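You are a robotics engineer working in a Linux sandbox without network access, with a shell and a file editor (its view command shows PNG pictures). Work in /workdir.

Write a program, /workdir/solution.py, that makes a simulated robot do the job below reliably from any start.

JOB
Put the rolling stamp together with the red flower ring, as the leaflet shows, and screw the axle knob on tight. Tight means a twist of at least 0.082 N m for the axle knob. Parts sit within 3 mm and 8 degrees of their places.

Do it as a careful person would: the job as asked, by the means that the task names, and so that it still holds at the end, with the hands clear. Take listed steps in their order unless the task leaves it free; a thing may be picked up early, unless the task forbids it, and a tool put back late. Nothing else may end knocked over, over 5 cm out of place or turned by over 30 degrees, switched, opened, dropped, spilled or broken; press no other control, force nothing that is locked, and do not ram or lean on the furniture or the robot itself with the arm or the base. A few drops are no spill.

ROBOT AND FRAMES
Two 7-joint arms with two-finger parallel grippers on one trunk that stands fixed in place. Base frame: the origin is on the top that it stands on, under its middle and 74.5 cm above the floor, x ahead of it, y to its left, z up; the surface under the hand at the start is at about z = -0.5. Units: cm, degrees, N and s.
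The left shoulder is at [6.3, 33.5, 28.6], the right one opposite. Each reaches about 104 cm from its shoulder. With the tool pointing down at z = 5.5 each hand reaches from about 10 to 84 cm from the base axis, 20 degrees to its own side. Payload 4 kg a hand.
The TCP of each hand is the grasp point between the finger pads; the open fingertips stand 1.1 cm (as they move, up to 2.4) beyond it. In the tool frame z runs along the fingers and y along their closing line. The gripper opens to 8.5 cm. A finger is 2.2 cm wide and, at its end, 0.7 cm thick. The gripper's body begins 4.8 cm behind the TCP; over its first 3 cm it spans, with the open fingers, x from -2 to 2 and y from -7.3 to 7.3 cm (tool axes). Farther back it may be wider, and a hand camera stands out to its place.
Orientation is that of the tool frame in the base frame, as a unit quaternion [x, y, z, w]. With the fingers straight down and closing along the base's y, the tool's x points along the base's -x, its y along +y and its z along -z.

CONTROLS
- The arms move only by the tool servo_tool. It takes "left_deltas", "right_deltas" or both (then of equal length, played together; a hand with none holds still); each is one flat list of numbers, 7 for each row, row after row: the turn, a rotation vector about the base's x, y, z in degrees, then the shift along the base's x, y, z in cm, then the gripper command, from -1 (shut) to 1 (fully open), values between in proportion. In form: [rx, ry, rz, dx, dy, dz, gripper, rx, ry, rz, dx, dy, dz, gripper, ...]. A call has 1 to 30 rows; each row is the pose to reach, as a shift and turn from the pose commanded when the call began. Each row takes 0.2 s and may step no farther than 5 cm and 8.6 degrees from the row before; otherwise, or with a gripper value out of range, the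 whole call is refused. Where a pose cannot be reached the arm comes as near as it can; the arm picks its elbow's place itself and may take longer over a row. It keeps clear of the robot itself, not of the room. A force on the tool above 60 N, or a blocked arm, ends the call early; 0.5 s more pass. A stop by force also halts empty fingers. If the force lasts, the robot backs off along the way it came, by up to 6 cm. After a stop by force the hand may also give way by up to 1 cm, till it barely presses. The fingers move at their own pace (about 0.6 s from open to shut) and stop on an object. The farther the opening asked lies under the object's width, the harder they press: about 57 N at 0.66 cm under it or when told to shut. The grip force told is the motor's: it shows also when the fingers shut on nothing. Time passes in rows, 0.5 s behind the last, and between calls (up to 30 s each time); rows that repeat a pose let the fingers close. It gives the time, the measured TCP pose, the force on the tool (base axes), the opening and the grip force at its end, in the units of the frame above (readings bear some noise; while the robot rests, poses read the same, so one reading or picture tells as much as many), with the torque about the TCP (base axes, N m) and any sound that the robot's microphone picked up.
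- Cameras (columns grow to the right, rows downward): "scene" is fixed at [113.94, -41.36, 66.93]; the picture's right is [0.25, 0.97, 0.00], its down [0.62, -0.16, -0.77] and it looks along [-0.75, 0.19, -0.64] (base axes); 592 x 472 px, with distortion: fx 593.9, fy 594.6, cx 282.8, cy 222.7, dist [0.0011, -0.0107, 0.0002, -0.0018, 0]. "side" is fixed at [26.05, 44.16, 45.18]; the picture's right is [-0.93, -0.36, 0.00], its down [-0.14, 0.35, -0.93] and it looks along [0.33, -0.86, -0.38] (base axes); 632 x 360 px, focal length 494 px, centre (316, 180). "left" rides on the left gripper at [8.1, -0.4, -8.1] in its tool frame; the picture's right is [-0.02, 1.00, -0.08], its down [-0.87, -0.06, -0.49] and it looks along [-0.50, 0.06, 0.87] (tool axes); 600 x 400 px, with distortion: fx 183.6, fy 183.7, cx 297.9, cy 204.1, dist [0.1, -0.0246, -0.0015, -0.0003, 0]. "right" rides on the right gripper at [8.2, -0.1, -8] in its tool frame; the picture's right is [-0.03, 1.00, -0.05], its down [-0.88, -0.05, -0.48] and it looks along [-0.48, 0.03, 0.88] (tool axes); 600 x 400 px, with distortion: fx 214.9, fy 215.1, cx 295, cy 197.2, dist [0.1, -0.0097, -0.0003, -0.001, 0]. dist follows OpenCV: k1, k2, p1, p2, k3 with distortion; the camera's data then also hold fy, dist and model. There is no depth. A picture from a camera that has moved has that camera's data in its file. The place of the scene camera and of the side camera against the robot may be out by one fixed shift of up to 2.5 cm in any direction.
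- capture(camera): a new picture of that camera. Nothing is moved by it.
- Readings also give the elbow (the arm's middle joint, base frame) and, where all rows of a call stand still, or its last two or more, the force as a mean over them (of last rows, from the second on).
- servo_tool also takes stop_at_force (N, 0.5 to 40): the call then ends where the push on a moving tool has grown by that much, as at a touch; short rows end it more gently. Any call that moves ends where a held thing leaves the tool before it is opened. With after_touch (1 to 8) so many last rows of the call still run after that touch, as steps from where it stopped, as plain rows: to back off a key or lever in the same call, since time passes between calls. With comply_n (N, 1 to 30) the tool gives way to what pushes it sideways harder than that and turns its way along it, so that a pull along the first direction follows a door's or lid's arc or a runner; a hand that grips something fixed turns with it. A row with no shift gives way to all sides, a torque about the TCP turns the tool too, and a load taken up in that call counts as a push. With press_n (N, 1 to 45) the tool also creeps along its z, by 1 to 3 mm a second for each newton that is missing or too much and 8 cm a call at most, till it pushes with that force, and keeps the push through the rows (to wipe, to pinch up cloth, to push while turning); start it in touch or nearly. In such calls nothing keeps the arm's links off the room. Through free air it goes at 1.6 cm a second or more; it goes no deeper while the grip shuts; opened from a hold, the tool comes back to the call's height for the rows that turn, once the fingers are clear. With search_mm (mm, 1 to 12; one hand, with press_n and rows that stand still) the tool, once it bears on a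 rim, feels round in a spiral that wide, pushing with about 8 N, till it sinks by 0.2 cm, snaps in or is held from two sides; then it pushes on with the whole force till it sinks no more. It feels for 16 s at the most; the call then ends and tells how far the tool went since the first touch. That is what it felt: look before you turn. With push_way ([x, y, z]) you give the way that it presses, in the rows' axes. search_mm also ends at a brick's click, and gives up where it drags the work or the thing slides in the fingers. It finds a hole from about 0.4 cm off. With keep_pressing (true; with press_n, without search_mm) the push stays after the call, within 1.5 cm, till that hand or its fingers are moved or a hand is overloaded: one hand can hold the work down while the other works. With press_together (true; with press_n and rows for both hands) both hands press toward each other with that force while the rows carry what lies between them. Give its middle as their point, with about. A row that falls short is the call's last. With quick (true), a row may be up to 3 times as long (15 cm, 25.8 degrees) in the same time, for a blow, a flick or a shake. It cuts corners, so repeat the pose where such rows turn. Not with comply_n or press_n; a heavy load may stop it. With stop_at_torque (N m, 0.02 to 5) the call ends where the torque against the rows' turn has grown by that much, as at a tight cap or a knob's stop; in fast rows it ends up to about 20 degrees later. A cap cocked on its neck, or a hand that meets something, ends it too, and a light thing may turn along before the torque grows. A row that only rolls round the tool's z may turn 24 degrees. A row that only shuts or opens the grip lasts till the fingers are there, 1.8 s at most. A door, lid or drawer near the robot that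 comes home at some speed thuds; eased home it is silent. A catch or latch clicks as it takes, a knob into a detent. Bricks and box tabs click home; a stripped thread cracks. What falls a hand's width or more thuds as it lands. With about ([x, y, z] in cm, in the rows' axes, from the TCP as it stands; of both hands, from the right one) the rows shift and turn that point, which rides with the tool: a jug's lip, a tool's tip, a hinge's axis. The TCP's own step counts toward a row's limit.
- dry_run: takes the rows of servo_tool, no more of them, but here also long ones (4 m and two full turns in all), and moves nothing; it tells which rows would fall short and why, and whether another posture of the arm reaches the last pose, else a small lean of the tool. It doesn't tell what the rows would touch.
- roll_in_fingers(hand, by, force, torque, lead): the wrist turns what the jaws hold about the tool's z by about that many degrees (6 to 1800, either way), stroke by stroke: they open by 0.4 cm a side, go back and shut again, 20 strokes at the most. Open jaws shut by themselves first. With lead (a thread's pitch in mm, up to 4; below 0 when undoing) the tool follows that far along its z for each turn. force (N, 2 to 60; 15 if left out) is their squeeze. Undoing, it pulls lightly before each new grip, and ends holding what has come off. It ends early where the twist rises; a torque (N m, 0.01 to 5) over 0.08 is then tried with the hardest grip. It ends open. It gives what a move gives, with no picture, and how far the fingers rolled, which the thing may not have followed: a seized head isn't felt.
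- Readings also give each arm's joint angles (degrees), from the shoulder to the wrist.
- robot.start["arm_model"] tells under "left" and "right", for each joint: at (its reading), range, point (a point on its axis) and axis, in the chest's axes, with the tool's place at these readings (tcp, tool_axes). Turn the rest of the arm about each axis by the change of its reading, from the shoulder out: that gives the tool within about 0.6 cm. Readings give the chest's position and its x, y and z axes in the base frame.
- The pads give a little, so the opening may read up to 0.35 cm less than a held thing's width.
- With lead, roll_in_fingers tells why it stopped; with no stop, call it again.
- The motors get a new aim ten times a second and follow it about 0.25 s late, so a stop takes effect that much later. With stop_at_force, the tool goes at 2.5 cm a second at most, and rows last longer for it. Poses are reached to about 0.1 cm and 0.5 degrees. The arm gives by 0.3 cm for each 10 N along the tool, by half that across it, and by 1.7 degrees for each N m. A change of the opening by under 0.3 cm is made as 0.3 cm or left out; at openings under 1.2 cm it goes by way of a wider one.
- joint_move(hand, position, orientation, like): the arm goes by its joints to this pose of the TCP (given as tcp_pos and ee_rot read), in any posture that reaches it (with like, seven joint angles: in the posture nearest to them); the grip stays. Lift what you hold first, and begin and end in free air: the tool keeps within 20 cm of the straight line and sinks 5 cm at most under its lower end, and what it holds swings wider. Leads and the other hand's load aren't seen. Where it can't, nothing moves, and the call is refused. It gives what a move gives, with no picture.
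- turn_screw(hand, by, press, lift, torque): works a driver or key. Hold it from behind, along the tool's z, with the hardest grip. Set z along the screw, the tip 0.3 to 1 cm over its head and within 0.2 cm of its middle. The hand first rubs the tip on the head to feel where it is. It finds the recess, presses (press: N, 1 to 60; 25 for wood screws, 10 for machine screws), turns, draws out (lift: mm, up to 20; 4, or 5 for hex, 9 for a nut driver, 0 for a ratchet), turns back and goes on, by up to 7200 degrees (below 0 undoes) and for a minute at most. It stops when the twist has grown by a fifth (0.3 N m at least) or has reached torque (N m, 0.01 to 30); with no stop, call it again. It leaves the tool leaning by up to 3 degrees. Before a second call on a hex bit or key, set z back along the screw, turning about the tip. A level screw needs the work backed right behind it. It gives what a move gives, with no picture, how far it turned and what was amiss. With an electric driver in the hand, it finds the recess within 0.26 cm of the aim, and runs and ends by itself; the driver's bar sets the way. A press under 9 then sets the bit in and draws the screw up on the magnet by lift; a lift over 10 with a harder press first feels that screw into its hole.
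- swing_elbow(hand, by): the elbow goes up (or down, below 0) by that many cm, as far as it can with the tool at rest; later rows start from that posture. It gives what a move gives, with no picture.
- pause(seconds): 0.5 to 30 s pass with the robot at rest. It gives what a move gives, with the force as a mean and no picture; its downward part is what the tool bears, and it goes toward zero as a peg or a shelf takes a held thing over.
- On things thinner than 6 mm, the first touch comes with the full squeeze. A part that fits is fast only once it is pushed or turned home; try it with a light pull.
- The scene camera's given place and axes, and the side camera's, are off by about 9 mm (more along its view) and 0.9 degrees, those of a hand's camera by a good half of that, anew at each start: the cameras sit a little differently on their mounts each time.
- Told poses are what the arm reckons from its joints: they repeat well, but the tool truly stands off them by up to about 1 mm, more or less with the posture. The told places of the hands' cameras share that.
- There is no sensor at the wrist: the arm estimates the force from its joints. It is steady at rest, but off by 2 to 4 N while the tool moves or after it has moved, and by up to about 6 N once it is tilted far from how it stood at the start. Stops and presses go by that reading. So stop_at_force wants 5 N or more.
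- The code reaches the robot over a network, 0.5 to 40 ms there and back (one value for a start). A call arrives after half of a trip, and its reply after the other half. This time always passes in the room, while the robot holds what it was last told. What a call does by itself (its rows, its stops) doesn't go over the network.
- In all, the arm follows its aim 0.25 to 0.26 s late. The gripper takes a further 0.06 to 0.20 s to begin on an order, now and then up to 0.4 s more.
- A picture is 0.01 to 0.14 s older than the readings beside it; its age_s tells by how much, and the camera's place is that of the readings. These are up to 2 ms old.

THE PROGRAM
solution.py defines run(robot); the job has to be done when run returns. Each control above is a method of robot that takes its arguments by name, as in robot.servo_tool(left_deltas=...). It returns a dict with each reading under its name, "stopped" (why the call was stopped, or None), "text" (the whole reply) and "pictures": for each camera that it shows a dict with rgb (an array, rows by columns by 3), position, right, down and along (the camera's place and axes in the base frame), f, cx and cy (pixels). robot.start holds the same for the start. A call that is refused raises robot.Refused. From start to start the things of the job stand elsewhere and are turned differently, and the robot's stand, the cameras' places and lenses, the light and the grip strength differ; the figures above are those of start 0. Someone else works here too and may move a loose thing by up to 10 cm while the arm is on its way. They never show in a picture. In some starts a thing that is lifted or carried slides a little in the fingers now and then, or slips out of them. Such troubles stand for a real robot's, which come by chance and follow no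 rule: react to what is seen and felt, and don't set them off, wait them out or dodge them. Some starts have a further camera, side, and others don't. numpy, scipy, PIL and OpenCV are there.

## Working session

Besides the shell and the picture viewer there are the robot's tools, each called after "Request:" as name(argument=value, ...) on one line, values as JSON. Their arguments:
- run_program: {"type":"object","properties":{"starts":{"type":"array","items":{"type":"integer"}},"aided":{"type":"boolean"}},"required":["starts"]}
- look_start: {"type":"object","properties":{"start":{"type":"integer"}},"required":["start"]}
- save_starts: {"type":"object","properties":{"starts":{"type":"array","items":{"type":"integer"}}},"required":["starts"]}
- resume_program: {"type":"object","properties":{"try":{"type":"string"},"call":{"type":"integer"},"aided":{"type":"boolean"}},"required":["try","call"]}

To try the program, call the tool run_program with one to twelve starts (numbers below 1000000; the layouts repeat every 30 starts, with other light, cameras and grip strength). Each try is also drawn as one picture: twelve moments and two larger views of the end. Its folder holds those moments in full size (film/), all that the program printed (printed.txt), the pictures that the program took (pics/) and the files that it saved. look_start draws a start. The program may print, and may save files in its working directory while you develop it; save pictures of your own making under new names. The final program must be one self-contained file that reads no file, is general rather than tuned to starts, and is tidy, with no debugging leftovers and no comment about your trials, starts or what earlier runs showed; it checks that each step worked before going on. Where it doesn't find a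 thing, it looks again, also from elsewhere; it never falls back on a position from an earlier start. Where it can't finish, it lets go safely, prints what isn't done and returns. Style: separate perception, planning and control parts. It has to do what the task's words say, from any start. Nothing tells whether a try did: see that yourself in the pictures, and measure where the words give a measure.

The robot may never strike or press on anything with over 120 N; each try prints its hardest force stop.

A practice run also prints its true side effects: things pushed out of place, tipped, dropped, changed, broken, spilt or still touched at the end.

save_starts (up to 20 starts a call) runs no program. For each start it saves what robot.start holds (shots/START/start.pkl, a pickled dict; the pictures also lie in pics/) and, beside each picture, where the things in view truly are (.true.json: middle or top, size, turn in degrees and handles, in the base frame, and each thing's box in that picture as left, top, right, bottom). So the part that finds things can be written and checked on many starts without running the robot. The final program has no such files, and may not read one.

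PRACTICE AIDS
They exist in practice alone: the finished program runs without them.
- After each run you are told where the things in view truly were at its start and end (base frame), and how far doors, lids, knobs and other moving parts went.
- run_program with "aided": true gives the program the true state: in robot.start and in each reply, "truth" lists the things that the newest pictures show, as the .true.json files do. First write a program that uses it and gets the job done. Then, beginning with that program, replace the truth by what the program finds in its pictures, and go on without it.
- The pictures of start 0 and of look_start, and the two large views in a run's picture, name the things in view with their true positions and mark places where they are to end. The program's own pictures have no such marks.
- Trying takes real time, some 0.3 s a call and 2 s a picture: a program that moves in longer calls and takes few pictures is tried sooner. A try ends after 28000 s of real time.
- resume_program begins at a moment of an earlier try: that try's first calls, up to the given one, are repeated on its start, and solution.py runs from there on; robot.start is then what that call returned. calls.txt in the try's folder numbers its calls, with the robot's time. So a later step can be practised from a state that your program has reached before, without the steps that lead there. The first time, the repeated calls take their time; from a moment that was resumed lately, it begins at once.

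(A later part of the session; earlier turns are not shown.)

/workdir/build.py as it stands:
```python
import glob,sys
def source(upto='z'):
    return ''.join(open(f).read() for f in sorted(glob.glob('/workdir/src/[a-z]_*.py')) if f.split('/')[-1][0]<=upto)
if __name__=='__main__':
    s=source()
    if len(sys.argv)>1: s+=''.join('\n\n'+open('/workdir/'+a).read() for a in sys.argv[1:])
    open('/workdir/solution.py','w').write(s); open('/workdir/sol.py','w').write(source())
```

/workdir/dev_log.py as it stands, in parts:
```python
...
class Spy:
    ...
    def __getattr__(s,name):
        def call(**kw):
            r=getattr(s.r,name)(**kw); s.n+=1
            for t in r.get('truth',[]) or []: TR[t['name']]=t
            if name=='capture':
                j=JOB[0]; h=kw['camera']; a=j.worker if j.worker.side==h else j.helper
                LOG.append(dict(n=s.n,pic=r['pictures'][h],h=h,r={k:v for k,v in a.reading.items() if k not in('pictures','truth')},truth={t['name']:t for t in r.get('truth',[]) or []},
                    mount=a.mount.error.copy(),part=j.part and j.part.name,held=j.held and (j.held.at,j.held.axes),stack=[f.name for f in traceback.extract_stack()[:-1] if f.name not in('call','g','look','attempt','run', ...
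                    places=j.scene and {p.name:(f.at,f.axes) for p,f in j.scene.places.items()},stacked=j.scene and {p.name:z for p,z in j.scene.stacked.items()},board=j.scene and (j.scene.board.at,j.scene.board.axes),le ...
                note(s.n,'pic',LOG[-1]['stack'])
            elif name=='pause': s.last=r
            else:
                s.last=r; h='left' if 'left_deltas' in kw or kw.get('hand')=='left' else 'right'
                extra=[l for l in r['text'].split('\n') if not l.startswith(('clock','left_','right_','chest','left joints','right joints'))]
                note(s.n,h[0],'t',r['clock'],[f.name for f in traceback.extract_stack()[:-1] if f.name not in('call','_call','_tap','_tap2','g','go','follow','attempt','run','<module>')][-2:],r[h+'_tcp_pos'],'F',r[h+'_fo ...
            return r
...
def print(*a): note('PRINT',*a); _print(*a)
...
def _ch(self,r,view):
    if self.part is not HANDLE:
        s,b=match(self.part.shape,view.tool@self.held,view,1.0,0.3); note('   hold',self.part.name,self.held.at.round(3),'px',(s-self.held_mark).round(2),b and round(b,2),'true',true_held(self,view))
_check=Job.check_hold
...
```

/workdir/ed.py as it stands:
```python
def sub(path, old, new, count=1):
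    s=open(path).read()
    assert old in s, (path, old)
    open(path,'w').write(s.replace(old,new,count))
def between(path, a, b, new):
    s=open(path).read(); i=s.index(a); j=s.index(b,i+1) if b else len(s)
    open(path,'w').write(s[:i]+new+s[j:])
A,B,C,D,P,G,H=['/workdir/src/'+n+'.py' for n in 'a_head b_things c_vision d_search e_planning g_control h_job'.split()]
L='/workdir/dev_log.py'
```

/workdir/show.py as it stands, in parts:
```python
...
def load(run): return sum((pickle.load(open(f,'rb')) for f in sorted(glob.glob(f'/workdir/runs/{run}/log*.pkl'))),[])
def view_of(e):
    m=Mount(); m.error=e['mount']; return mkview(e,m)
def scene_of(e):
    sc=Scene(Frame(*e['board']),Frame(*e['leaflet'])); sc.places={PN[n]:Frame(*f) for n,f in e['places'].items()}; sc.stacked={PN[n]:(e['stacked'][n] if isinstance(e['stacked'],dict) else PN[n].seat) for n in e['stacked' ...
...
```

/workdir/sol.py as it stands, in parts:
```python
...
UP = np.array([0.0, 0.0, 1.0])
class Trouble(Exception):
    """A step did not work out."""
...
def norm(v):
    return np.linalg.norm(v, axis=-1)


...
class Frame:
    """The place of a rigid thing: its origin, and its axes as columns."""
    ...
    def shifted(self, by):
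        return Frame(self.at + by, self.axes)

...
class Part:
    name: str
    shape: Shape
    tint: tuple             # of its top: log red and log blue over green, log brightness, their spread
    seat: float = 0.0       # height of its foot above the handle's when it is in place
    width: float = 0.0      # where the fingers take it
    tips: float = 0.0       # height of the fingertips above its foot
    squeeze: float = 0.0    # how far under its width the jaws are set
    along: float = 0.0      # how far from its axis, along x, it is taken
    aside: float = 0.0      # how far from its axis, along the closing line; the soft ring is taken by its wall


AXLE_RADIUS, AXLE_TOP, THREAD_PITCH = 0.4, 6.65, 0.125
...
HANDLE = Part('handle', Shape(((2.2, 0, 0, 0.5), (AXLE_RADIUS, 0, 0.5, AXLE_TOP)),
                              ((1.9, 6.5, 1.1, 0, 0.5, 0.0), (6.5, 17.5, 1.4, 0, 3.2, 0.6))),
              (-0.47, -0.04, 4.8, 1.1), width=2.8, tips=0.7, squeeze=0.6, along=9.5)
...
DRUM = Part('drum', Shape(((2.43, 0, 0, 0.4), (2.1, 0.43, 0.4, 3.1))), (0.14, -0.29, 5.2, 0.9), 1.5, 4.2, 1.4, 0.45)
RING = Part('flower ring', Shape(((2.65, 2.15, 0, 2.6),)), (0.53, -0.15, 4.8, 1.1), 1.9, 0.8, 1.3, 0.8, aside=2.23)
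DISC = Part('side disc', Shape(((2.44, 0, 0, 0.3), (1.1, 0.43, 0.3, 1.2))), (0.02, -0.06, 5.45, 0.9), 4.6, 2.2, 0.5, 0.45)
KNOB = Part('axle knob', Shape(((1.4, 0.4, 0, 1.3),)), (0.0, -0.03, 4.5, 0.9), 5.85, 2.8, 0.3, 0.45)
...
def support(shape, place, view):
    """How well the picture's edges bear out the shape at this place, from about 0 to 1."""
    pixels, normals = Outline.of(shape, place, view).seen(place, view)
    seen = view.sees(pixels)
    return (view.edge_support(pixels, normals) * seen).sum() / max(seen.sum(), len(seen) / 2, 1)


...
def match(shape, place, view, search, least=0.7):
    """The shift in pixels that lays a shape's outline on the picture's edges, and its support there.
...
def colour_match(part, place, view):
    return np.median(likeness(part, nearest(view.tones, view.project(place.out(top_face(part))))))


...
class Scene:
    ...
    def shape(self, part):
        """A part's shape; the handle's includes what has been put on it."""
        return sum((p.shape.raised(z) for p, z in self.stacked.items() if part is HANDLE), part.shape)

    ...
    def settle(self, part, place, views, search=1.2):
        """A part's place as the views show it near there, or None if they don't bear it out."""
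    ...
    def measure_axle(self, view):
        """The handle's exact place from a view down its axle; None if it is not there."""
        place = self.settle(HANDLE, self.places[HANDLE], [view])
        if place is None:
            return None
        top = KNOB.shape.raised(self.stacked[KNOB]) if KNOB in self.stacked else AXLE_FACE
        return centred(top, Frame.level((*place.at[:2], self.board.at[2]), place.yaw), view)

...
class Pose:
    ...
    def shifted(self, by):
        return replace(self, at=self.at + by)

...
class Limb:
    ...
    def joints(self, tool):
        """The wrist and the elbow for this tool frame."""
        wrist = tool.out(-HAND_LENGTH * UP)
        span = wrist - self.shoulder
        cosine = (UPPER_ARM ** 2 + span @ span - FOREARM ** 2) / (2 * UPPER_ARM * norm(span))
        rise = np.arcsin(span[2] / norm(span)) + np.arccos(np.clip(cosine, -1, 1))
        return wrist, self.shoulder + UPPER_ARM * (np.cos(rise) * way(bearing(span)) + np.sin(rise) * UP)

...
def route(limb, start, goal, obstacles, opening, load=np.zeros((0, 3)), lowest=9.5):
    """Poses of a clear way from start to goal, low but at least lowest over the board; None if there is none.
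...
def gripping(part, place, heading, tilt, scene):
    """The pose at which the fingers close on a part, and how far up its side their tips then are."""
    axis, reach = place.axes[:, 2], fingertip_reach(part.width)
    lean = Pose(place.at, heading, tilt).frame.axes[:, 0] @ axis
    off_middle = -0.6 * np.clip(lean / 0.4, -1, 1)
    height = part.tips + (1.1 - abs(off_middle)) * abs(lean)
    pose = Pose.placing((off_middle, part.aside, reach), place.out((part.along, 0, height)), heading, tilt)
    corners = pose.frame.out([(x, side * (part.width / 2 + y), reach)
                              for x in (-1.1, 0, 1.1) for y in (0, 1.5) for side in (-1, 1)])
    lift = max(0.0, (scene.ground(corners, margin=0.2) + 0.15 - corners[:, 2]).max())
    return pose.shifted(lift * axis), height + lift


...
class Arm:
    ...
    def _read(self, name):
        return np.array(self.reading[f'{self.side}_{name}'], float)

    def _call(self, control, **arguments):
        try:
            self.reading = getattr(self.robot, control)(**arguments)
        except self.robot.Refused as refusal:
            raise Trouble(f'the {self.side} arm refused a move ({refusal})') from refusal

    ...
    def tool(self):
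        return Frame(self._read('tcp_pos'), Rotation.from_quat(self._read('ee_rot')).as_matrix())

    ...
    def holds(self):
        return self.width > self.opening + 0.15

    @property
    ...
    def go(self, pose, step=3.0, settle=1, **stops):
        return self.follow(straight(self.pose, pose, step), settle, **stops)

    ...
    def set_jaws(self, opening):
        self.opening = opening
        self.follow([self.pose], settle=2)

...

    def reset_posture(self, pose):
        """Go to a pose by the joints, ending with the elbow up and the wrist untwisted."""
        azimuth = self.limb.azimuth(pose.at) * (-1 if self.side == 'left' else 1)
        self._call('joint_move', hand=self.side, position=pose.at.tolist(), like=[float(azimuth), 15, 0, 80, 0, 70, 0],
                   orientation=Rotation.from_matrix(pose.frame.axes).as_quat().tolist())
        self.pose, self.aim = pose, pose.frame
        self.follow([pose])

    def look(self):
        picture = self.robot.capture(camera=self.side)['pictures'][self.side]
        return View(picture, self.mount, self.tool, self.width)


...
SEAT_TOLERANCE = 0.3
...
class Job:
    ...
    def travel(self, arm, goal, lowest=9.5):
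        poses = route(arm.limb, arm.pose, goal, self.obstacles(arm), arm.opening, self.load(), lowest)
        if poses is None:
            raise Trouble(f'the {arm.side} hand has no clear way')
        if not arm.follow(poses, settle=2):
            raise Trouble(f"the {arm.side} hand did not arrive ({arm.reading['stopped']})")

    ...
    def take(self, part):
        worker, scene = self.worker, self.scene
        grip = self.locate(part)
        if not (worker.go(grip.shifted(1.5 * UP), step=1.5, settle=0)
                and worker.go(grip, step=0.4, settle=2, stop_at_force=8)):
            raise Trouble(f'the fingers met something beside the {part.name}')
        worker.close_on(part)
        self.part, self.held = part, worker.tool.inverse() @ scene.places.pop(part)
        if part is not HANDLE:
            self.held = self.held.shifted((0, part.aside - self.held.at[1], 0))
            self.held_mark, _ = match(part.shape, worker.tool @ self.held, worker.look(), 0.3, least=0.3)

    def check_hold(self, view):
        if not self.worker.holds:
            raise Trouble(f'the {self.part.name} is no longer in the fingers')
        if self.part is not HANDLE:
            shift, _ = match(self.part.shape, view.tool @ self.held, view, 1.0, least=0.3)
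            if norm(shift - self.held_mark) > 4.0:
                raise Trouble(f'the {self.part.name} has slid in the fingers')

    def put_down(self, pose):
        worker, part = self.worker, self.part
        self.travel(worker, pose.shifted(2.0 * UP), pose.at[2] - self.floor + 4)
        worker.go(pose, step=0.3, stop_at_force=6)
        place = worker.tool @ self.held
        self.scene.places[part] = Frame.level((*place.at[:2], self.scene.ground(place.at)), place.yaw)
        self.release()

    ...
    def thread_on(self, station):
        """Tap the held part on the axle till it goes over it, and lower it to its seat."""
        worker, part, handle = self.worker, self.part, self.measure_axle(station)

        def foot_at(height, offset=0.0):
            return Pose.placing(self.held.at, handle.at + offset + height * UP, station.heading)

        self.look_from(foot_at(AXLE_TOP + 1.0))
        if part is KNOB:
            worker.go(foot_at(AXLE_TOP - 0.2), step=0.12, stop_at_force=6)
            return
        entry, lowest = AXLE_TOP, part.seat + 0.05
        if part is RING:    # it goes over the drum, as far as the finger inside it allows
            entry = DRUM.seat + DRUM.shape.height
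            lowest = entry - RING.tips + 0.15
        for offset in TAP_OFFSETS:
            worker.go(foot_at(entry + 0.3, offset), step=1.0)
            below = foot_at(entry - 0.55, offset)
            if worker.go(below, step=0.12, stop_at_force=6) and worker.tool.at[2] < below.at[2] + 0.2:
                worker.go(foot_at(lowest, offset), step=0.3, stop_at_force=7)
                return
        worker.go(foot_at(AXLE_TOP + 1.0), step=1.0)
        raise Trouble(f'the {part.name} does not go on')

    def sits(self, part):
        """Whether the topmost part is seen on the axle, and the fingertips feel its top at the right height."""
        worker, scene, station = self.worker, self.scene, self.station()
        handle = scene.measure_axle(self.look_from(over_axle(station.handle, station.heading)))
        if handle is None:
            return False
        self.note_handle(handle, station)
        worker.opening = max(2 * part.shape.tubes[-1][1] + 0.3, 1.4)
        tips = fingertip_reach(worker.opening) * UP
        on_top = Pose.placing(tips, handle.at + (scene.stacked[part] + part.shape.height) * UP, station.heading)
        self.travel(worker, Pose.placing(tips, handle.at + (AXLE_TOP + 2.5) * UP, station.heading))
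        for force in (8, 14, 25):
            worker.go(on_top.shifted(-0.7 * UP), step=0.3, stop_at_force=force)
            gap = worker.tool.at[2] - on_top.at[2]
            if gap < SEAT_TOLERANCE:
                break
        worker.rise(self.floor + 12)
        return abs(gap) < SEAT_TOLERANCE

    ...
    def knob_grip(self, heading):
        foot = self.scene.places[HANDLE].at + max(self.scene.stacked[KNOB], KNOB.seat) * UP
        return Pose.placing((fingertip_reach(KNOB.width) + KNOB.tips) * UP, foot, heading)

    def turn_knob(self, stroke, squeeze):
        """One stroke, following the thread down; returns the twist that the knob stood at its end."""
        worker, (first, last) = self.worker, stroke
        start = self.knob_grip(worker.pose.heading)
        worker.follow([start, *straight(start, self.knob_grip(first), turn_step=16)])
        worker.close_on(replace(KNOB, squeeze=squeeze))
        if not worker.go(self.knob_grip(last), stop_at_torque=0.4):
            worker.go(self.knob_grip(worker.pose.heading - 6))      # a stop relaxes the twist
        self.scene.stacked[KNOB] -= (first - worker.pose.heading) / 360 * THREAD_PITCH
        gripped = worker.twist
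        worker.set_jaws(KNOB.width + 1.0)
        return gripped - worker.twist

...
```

View /workdir/v/a.png

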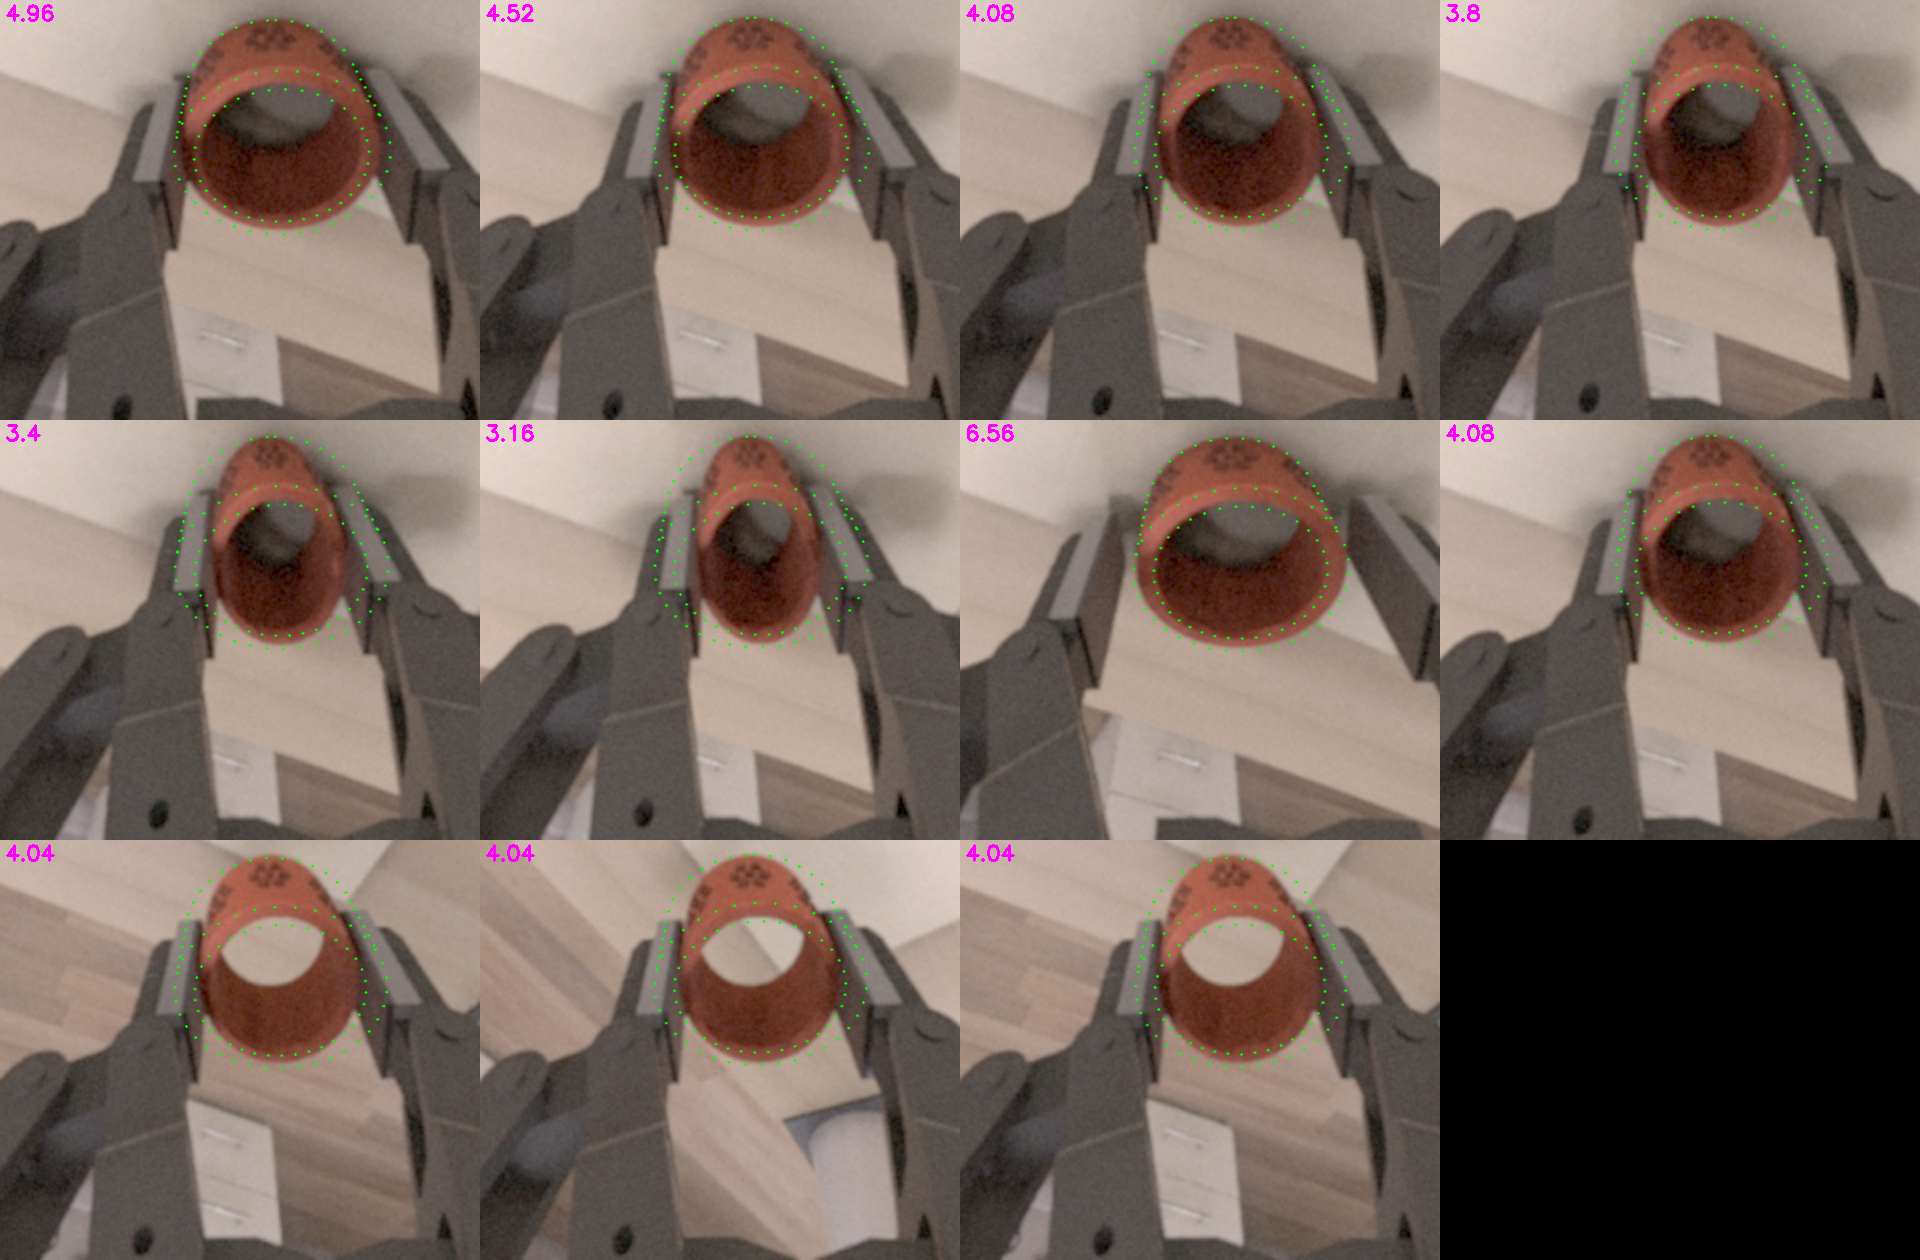

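```bash
cd /workdir && export OMP_NUM_THREADS=1 && ls runs/023_start0 runs/023_start0/film; cat > t11.py <<'E'
from show import *
L=load('023_start0')
for e in L:
    t=e['truth'].get('rolling stamp leaflet'); r=e['r']
    print(e['n'],t and (t['centre'],t['yaw']),r['right_tcp_pos'],r['right_elbow'],r['right_joint angles'],e['stack'][-2])
print(e['leaflet'])
E
python t11.py | tail -22; sed -n 175,180p runs/023_start0/calls.txt | cut -c1-300
```

```text
runs/023_start0:
calls.txt
film
film.png
log00.pkl
log01.pkl
pics
printed.txt
solution.py
trace.txt

runs/023_start0/film:
00_0s.png
01_40s.png
02_56s.png
03_99s.png
04_130s.png
05_153s.png
06_193s.png
07_227s.png
08_283s.png
09_357s.png
10_421s.png
11_499s.png
101 ([33.9, -54.2, 12.7], 137.0) [47.25, -32.33, 15.81] [24.5, -44.8, 64.49] [-30.8, 32.0, -46.2, 104.8, 27.9, 55.1, -8.7] sits
107 ([33.9, -54.2, 12.7], 137.0) [20.44, -23.46, 11.72] [19.08, -36.81, 68.4] [-12.9, 19.6, -56.7, 139.8, 22.7, 41.5, -28.9] locate
109 ([33.9, -54.2, 12.7], 137.0) [25.98, -19.73, 5.49] [29.99, -32.51, 63.2] [2.8, 35.3, -41.8, 133.1, 38.7, 36.1, -42.5] locate
113 ([33.9, -54.2, 12.7], 137.0) [26.0, -19.81, 3.29] [31.71, -30.91, 61.9] [6.2, 38.2, -37.1, 134.1, 43.2, 31.8, -45.9] take_upright
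120 ([33.9, -54.2, 12.7], 137.0) [36.57, -13.93, 10.34] [28.51, -34.0, 64.08] [-0.8, 33.0, -45.4, 118.2, 34.6, 42.8, -34.6] locate
122 ([33.9, -54.2, 12.7], 137.0) [43.57, -9.6, 5.33] [35.48, -30.3, 58.51] [6.5, 45.3, -39.2, 105.1, 39.8, 44.3, -35.3] locate
126 None [43.5, -9.62, 3.14] [36.41, -29.51, 57.41] [7.9, 47.3, -36.9, 106.0, 41.8, 41.3, -36.8] take_upright
128 ([33.9, -54.2, 12.7], 137.0) [47.96, -33.97, 15.81] [24.7, -46.7, 63.7] [-34.5, 34.1, -49.4, 103.5, 30.6, 56.7, 1.2] measure_axle
130 ([33.9, -54.2, 12.7], 137.0) [55.16, -30.06, 10.77] [33.11, -45.1, 58.4] [-22.7, 45.4, -44.1, 92.4, 36.2, 57.1, -4.5] thread_on
138 ([33.9, -54.2, 12.7], 137.0) [47.39, -32.66, 15.78] [24.61, -45.31, 64.29] [-31.6, 32.6, -47.1, 104.4, 28.5, 55.6, -9.2] sits
144 ([33.9, -54.2, 12.7], 137.0) [58.99, -32.57, 10.49] [34.39, -43.71, 57.82] [-19.4, 46.6, -35.2, 84.7, 29.6, 57.9, -22.8] locate
146 ([33.9, -54.2, 12.7], 137.0) [67.16, -32.51, 5.33] [40.71, -42.6, 50.32] [-14.4, 59.4, -33.1, 66.3, 31.8, 62.7, -19.3] locate
150 ([33.9, -54.2, 12.7], 137.0) [67.18, -32.52, 2.83] [41.51, -42.6, 49.1] [-14.1, 61.3, -32.0, 67.0, 32.4, 60.0, -19.7] take_upright
152 ([33.9, -54.2, 12.7], 137.0) [47.42, -32.64, 15.82] [24.6, -45.19, 64.32] [-31.4, 32.5, -46.7, 104.4, 28.2, 55.4, -9.1] measure_axle
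154 ([33.9, -54.2, 12.7], 137.0) [55.24, -30.05, 10.42] [33.11, -43.9, 58.89] [-20.6, 44.4, -40.0, 92.5, 33.1, 55.4, -12.4] thread_on
160 ([33.9, -54.2, 12.7], 137.0) [47.37, -32.7, 15.83] [24.5, -44.89, 64.5] [-30.9, 32.1, -46.0, 104.6, 28.0, 55.2, -8.9] sits
166 ([33.9, -54.2, 12.7], 137.0) [47.4, -32.64, 15.78] [24.49, -44.28, 64.59] [-29.6, 31.6, -43.9, 104.3, 26.4, 55.1, -6.9] measure_axle
171 ([33.9, -54.2, 12.7], 137.0) [47.41, -32.64, 15.78] [24.49, -44.28, 64.59] [-29.5, 31.7, -43.8, 104.3, 26.4, 55.1, -6.9] measure_axle
261 ([33.9, -54.0, 12.7], 137.0) [47.96, -33.92, 15.84] [34.2, -61.6, 41.18] [-43.5, 73.4, -103.8, 102.9, 70.4, 99.2, -34.6] sits
(array([ 40.88389352, -47.00792001,  -0.50715136]), array([[-0.71820097, -0.69583573,  0.        ],
       [ 0.69583573, -0.71820097,  0.        ],
       [ 0.        ,  0.        ,  1.        ]]))
175 285.7 s servo_tool
176 290.2 s servo_tool
177 291.7 s servo_tool
178 294.9 s servo_tool
179 296.2 s servo_tool
180 300.7 s servo_tool
```

View /workdir/runs/023_start0/film.png

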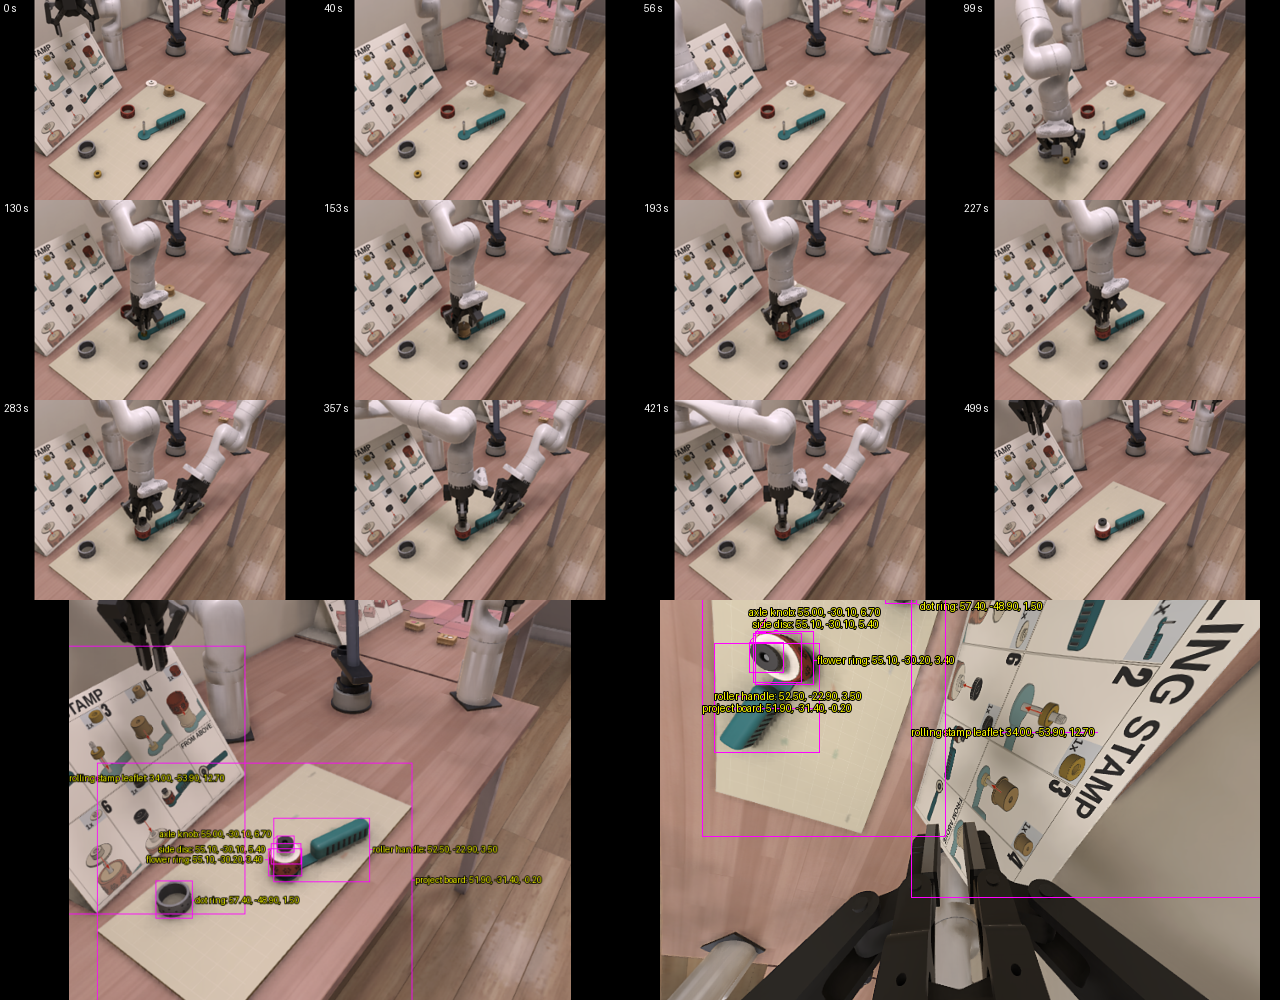

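```bash
cd /workdir && export OMP_NUM_THREADS=1 && cat > e.py <<'E'
from ed import *
sub(B,"""    aside: float = 0.0      # how far from its axis, along the closing line; the soft ring is taken by its wall
""","")
sub(B,"    squeeze: float = 0.0    # how far under its width the jaws are set","    squeeze: float = 0.0    # how far under its width the jaws are set; the soft ring needs much more")
sub(B,"1.9, 0.8, 1.3, 0.8, aside=2.23)","1.9, 5.3, 0.6, 1.5)")
sub(P,"(off_middle, part.aside, reach)","(off_middle, 0, reach)")
sub(G,"""        return self.width > self.opening + 0.15
""","""        return self._read('gripper_force') > 1.2
""")
sub(G,"""    def reset_posture(self, pose):""","""    def lift_elbow(self):
        \"\"\"Bring the elbow up again, where the plans expect it, if it has sunk sideways.\"\"\"
        sunk = self.limb.joints(self.tool)[1][2] - self._read('elbow')[2]
        if sunk > 4.0:
            with contextlib.suppress(Trouble):
                self._call('swing_elbow', hand=self.side, by=float(sunk - 1.0))

    def reset_posture(self, pose):""")
sub(H,"""        poses = route(arm.limb, arm.pose, goal""","""        arm.lift_elbow()
        poses = route(arm.limb, arm.pose, goal""")
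between(H,"""        if part is not HANDLE:
            self.held = self.held.shifted""","    def put_down","""        if part is not HANDLE:
            self.held = self.held.shifted((0, -self.held.at[1], 0))
            self.held_mark = self.held_outline(worker.look(), 0.3)

    def held_outline(self, view, search):
        \"\"\"How many pixels the held part, as the fingers squash it, lies off its place in the picture.\"\"\"
        squash = np.diag([1, min(1, (self.worker.width + 0.1) / self.part.width), 1])
        place = view.tool @ Frame(self.held.at, squash @ self.held.axes)
        return match(self.part.shape, place, view, search, least=0.3)[0]

    def check_hold(self, view):
        if not self.worker.holds:
            raise Trouble(f'the {self.part.name} is no longer in the fingers')
        if self.part is not HANDLE and norm(self.held_outline(view, 1.0) - self.held_mark) > 4.0:
            raise Trouble(f'the {self.part.name} has slid in the fingers')

""")
between(H,"        entry, lowest = AXLE_TOP","        for offset in TAP","""        entry = AXLE_TOP
        if part is RING:    # once it is round the axle, it is let spring back to go over the drum
            entry = DRUM.seat + DRUM.shape.height
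            worker.go(foot_at(AXLE_TOP - 0.5), step=0.5)
            worker.set_jaws(RING.width - 0.6)
""")
sub(H,"foot_at(lowest, offset)","foot_at(part.seat + 0.05, offset)")
sub(H,"worker.go(foot_at(entry + 0.3, offset), step=1.0)","worker.go(foot_at(entry + 0.3, offset), step=0.5)")
sub(H,"""            worker.go(on_top.shifted(-0.7 * UP), step=0.3, stop_at_force=force)
            gap = worker.tool.at[2] - on_top.at[2]
""","""            felt = not worker.go(on_top.shifted(-0.7 * UP), step=0.3, stop_at_force=force)
            gap = worker.tool.at[2] - on_top.at[2]
""")
sub(H,"return abs(gap) < SEAT_TOLERANCE","return abs(gap) < SEAT_TOLERANCE")
sub(H,"""            felt = not worker.go(on_top""","""            worker.go(on_top""")
sub(H,"""        start = self.knob_grip(worker.pose.heading)
""","""        worker.lift_elbow()
        start = self.knob_grip(worker.pose.heading)
""")
sub(D,"""        if place is None:
            return None
        top = KNOB""","""        if place is None or any(colour_match(part, place.shifted(height * UP), view) < 0.3
                                for part, height in list(self.stacked.items())[-1:]):
            return None
        top = KNOB""")
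sub(L,"'w',r[h+'_gripper_width']","'el',r[h+'_elbow'][2],'w',r[h+'_gripper_width']")
sub(L,"s,b=match(self.part.shape,view.tool@self.held,view,1.0,0.3);","s,b=self.held_outline(view,1.0),None;")
E
python e.py; cat > t11.py <<'E'
import glob,json,collections
c=collections.Counter()
for f in sorted(glob.glob('shots/*/pics/*scene.true.json')+glob.glob('shots/*/*scene.true.json')):
    T=json.load(open(f)); T=T if isinstance(T,list) else T.get('things',T)
    for t in T:
        c[t['name']]+=1
        if t.get('tilt',0)>2 and 'leaflet' not in t['name']: print(f.split('/')[1],t['name'],t['tilt'])
print(c)
E
python t11.py; python build.py; cat > t12.py <<'E'
from show import *
for run in ('023_start0','023_start11'):
  for e in load(run):
    if e['stack'][-2] in('sits','measure_axle') and e['stacked'] and e['n']<300:
        sc=scene_of(e); v=view_of(e); pl=sc.settle(HANDLE,sc.places[HANDLE],[v]); p,h=list(sc.stacked.items())[-1]
        print(run,e['n'],p.name,pl and (round(float(colour_match(p,pl.shifted(h*UP),v)),2),round(support(p.shape,pl.shifted(h*UP),v),2)))
E
python t12.py
```

```text
1 spacer 24
16 side disc 15
20 side disc 13
31 spacer 24
Counter({'roller handle': 40, 'spacer': 40, 'roller drum': 40, 'flower ring': 40, 'side disc': 40, 'axle knob': 40, 'project board': 39, 'rolling stamp leaflet': 38, 'dot ring': 31})
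023_start0 53 spacer (0.25, np.float64(0.73))
023_start0 67 spacer (0.21, np.float64(0.74))
023_start0 77 drum (0.99, np.float64(0.71))
023_start0 91 drum (0.99, np.float64(0.67))
023_start0 101 flower ring (1.0, np.float64(0.88))
023_start0 128 flower ring (1.0, np.float64(0.9))
023_start0 138 side disc (1.0, np.float64(0.73))
023_start0 152 side disc (1.0, np.float64(0.76))
023_start0 160 axle knob (0.97, np.float64(0.75))
023_start0 166 axle knob (0.93, np.float64(0.78))
023_start0 171 axle knob (0.97, np.float64(0.78))
023_start0 261 axle knob (0.92, np.float64(0.76))
023_start11 68 spacer (0.7, np.float64(0.85))
023_start11 86 spacer (0.66, np.float64(0.85))
023_start11 96 drum (0.99, np.float64(0.85))
023_start11 110 drum (0.98, np.float64(0.82))
023_start11 122 flower ring (0.04, np.float64(0.51))
023_start11 138 flower ring None
023_start11 171 flower ring None
023_start11 204 flower ring None
023_start11 237 flower ring None
023_start11 270 flower ring None
```

```bash
cd /workdir && export OMP_NUM_THREADS=1 && cat > e.py <<'E'
from ed import *
between(D,"        if place is None or any(colour_match","            return None\n        top = KNOB","        if place is None:\n")
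E
python e.py; python build.py dev_log.py; python -c "import solution"
```

```text
(no output)
```

Request:
run_program(starts=[0,1,2,3,11,16], aided=true)

```text
start 0: the program ran to its end; ended at 474 s after 246 calls; force stops 0; side effects: none; picture: runs/025_start0/film.png
truly, at the start (base frame, cm): roller handle middle [52.4, -22.5, 3.5], turned 109.0 degrees; spacer middle [66.9, -46.3, 0.7], turned 84.0 degrees; roller drum middle [34.6, -14.4, 1.7], turned -53.0 degrees; flower ring middle [42.9, -33.2, 1.5], turned -170.0 degrees; side disc middle [25.9, -19.9, 0.8], turned 165.0 degrees; axle knob middle [67.2, -32.6, 0.8], turned -97.0 degrees; rolling stamp leaflet middle [33.9, -54.2, 12.7], turned 137.0 degrees; dot ring middle [57.4, -48.9, 1.5], turned 130.0 degrees; project board middle [51.9, -31.4, -0.2], turned 130.0 degrees
truly, at the end (base frame, cm): roller handle middle [52.3, -22.4, 3.5], turned 109.0 degrees; spacer middle [54.8, -29.6, 1.2], turned 130.0 degrees; roller drum middle [54.8, -29.6, 3.2], turned -67.0 degrees; flower ring middle [54.8, -29.6, 3.4], turned -150.0 degrees; side disc middle [54.8, -29.6, 5.4], turned 150.0 degrees; axle knob middle [54.8, -29.6, 6.7], turned -83.0 degrees; rolling stamp leaflet middle [33.9, -54.2, 12.7], turned 137.0 degrees; dot ring middle [57.4, -48.9, 1.5], turned 130.0 degrees; project board middle [51.9, -31.4, -0.2], turned 130.0 degrees
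The stamp is put together; its knob stands a twist of about 0.17 N m.
calls 246 pics 46 clock 473.7 real 896

start 1: the program ran to its end; ended at 528 s after 286 calls; force stops 0; side effects: none; picture: runs/025_start1/film.png
truly, at the start (base frame, cm): roller handle middle [55.0, -21.0, 3.9], turned -35.0 degrees; spacer middle [69.5, -9.8, 0.7], turned 68.0 degrees; roller drum middle [88.3, -22.8, 2.1], turned 16.0 degrees; flower ring middle [56.0, -6.7, 1.9], turned -5.0 degrees; side disc middle [40.8, -5.6, 1.2], turned 160.0 degrees; axle knob middle [51.1, 0.6, 1.2], turned -49.0 degrees; rolling stamp leaflet middle [45.9, -44.2, 13.1], turned 149.0 degrees; project board middle [60.5, -20.5, 0.2], turned 148.0 degrees; dot ring middle [71.2, -35.4, 1.9], turned 148.0 degrees
truly, at the end (base frame, cm): roller handle middle [41.8, -17.6, 3.9], turned 173.0 degrees; spacer middle [49.4, -18.6, 1.6], turned 93.0 degrees; roller drum middle [49.4, -18.6, 3.6], turned 51.0 degrees; flower ring middle [49.4, -18.6, 3.8], turned 7.0 degrees; side disc middle [49.4, -18.6, 5.8], turned 164.0 degrees; axle knob middle [49.4, -18.6, 7.1], turned -45.0 degrees; rolling stamp leaflet middle [45.9, -44.2, 13.1], turned 149.0 degrees; project board middle [60.6, -20.5, 0.2], turned 148.0 degrees
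The stamp is put together; its knob stands a twist of about 0.31 N m.
calls 286 pics 51 clock 528.0 real 963

start 2: the program ran to its end; ended at 188 s after 93 calls; force stops 0; side effects: none; picture: runs/025_start2/film.png
truly, at the start (base frame, cm): roller handle middle [40.0, 46.3, 3.5], turned -48.0 degrees; spacer middle [53.7, 35.8, 0.7], turned 134.0 degrees; roller drum middle [59.9, 54.4, 1.7], turned 37.0 degrees; flower ring middle [27.8, 36.7, 1.5], turned -20.0 degrees; side disc middle [21.3, 34.0, 0.8], turned 119.0 degrees; axle knob middle [53.6, 51.6, 0.8], turned 36.0 degrees; project board middle [49.2, 42.1, -0.2], turned -139.0 degrees; dot ring middle [66.6, 48.0, 1.5], turned -139.0 degrees
truly, at the end (base frame, cm): roller handle middle [47.2, 36.2, 3.5], turned -67.0 degrees; spacer middle [44.1, 43.1, 1.2], turned 166.0 degrees; roller drum middle [44.2, 43.2, 3.2], turned 50.0 degrees; flower ring middle [27.8, 36.7, 1.5], turned -20.0 degrees; side disc middle [21.3, 34.0, 0.8], turned 119.0 degrees; axle knob middle [53.6, 51.6, 0.8], turned 36.0 degrees; project board middle [49.1, 42.1, -0.2], turned -139.0 degrees; dot ring middle [66.6, 48.0, 1.5], turned -139.0 degrees
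the flower ring is out of reach; trying again
the flower ring is out of reach; trying again
the flower ring is out of reach; trying again
the flower ring is out of reach; trying again
the flower ring is out of reach; trying again
the flower ring is out of reach; trying again
the flower ring is out of reach; trying again
the flower ring is out of reach. Not done: putting on the flower ring, putting on the side disc, putting on the axle knob, screwing the axle knob tight.
calls 93 pics 24 clock 187.6 real 235

start 3: the program ran to its end; ended at 532 s after 290 calls; force stops 0; side effects: none; picture: runs/025_start3/film.png
truly, at the start (base frame, cm): roller handle middle [40.8, 49.2, 3.2], turned -108.0 degrees; spacer middle [52.5, 39.4, 0.4], turned 163.0 degrees; roller drum middle [53.2, 59.1, 1.4], turned 58.0 degrees; flower ring middle [16.4, 38.3, 1.2], turned -14.0 degrees; side disc middle [28.0, 31.7, 0.5], turned 61.0 degrees; axle knob middle [19.2, 45.8, 0.5], turned 59.0 degrees; project board middle [42.4, 47.7, -0.5], turned -151.0 degrees; dot ring middle [60.7, 49.7, 1.2], turned -151.0 degrees; rolling stamp leaflet middle [63.0, 23.2, 12.4], turned -147.0 degrees
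truly, at the end (base frame, cm): roller handle middle [41.0, 49.2, 3.2], turned -108.0 degrees; spacer middle [43.3, 56.5, 0.9], turned -157.0 degrees; roller drum middle [43.3, 56.5, 2.9], turned 72.0 degrees; flower ring middle [43.4, 56.4, 3.1], turned 22.0 degrees; side disc middle [43.3, 56.5, 5.1], turned 116.0 degrees; axle knob middle [43.4, 56.5, 6.4], turned 62.0 degrees; project board middle [42.4, 47.7, -0.5], turned -151.0 degrees; dot ring middle [60.7, 49.7, 1.2], turned -151.0 degrees
The stamp is put together; its knob stands a twist of about 0.17 N m.
calls 290 pics 52 clock 532.5 real 1023

start 11: the program ran to its end; ended at 580 s after 326 calls; force stops 0; side effects: none; picture: runs/025_start11/film.png
truly, at the start (base frame, cm): roller handle middle [60.6, -5.8, 3.8], turned -132.0 degrees; spacer middle [85.8, -18.7, 1.0], turned 36.0 degrees; roller drum middle [67.1, -22.1, 2.0], turned 153.0 degrees; flower ring middle [48.5, 2.5, 1.8], turned 110.0 degrees; side disc middle [43.6, -3.9, 1.1], turned -137.0 degrees; axle knob middle [82.8, -16.2, 1.1], turned -141.0 degrees; rolling stamp leaflet middle [41.8, -40.7, 13.0], turned 150.0 degrees; project board middle [66.0, -18.7, 0.1], turned 142.0 degrees; dot ring middle [75.1, -34.7, 1.8], turned 142.0 degrees
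truly, at the end (base frame, cm): roller handle middle [56.0, -7.4, 3.8], turned -165.0 degrees; spacer middle [63.4, -5.4, 1.5], turned 143.0 degrees; roller drum middle [63.4, -5.4, 3.5], turned -131.0 degrees; flower ring middle [63.4, -5.4, 3.7], turned 142.0 degrees; side disc middle [63.4, -5.4, 5.7], turned -90.0 degrees; axle knob middle [63.4, -5.4, 7.0], turned -68.0 degrees; rolling stamp leaflet middle [41.8, -40.7, 13.0], turned 150.0 degrees; project board middle [66.0, -18.7, 0.1], turned 142.0 degrees
The stamp is put together; its knob stands a twist of about 0.16 N m.
calls 326 pics 56 clock 580.0 real 1054

start 16: the program ran to its end; ended at 244 s after 151 calls; force stops 0; side effects: none; picture: runs/025_start16/film.png
truly, at the start (base frame, cm): roller handle middle [77.0, -20.3, 3.8], turned 134.0 degrees; spacer middle [66.8, -25.4, 0.9], turned -44.0 degrees; roller drum middle [58.8, -3.9, 2.0], turned -84.0 degrees; flower ring middle [60.3, -27.8, 1.8], turned -109.0 degrees; side disc middle [42.7, 6.8, 0.9], turned -179.0 degrees; axle knob middle [58.1, -19.6, 1.1], turned 18.0 degrees; rolling stamp leaflet middle [49.1, -44.8, 13.0], turned 149.0 degrees; project board middle [61.5, -17.0, 0.1], turned 152.0 degrees; dot ring middle [73.1, -31.3, 1.8], turned 152.0 degrees
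truly, at the end (base frame, cm): roller handle middle [60.7, -13.8, 3.8], turned 164.0 degrees; spacer middle [68.1, -15.8, 1.4], turned -11.0 degrees; roller drum middle [68.1, -15.8, 3.5], turned -79.0 degrees; flower ring middle [68.1, -15.8, 3.7], turned -84.0 degrees; side disc middle [42.7, 6.8, 0.9], turned -179.0 degrees; axle knob middle [58.1, -19.6, 1.1], turned 18.0 degrees; rolling stamp leaflet middle [49.1, -44.8, 13.0], turned 149.0 degrees; project board middle [61.5, -17.0, 0.1], turned 152.0 degrees
the right hand has no clear way; trying again
the right hand has no clear way; trying again
the right hand has no clear way; trying again
the right hand has no clear way; trying again
the right hand has no clear way; trying again
the right hand has no clear way; trying again
the right hand has no clear way; trying again
the right hand has no clear way. Not done: putting on the side disc, putting on the axle knob, screwing the axle knob tight.
calls 151 pics 38 clock 243.8 real 278
```

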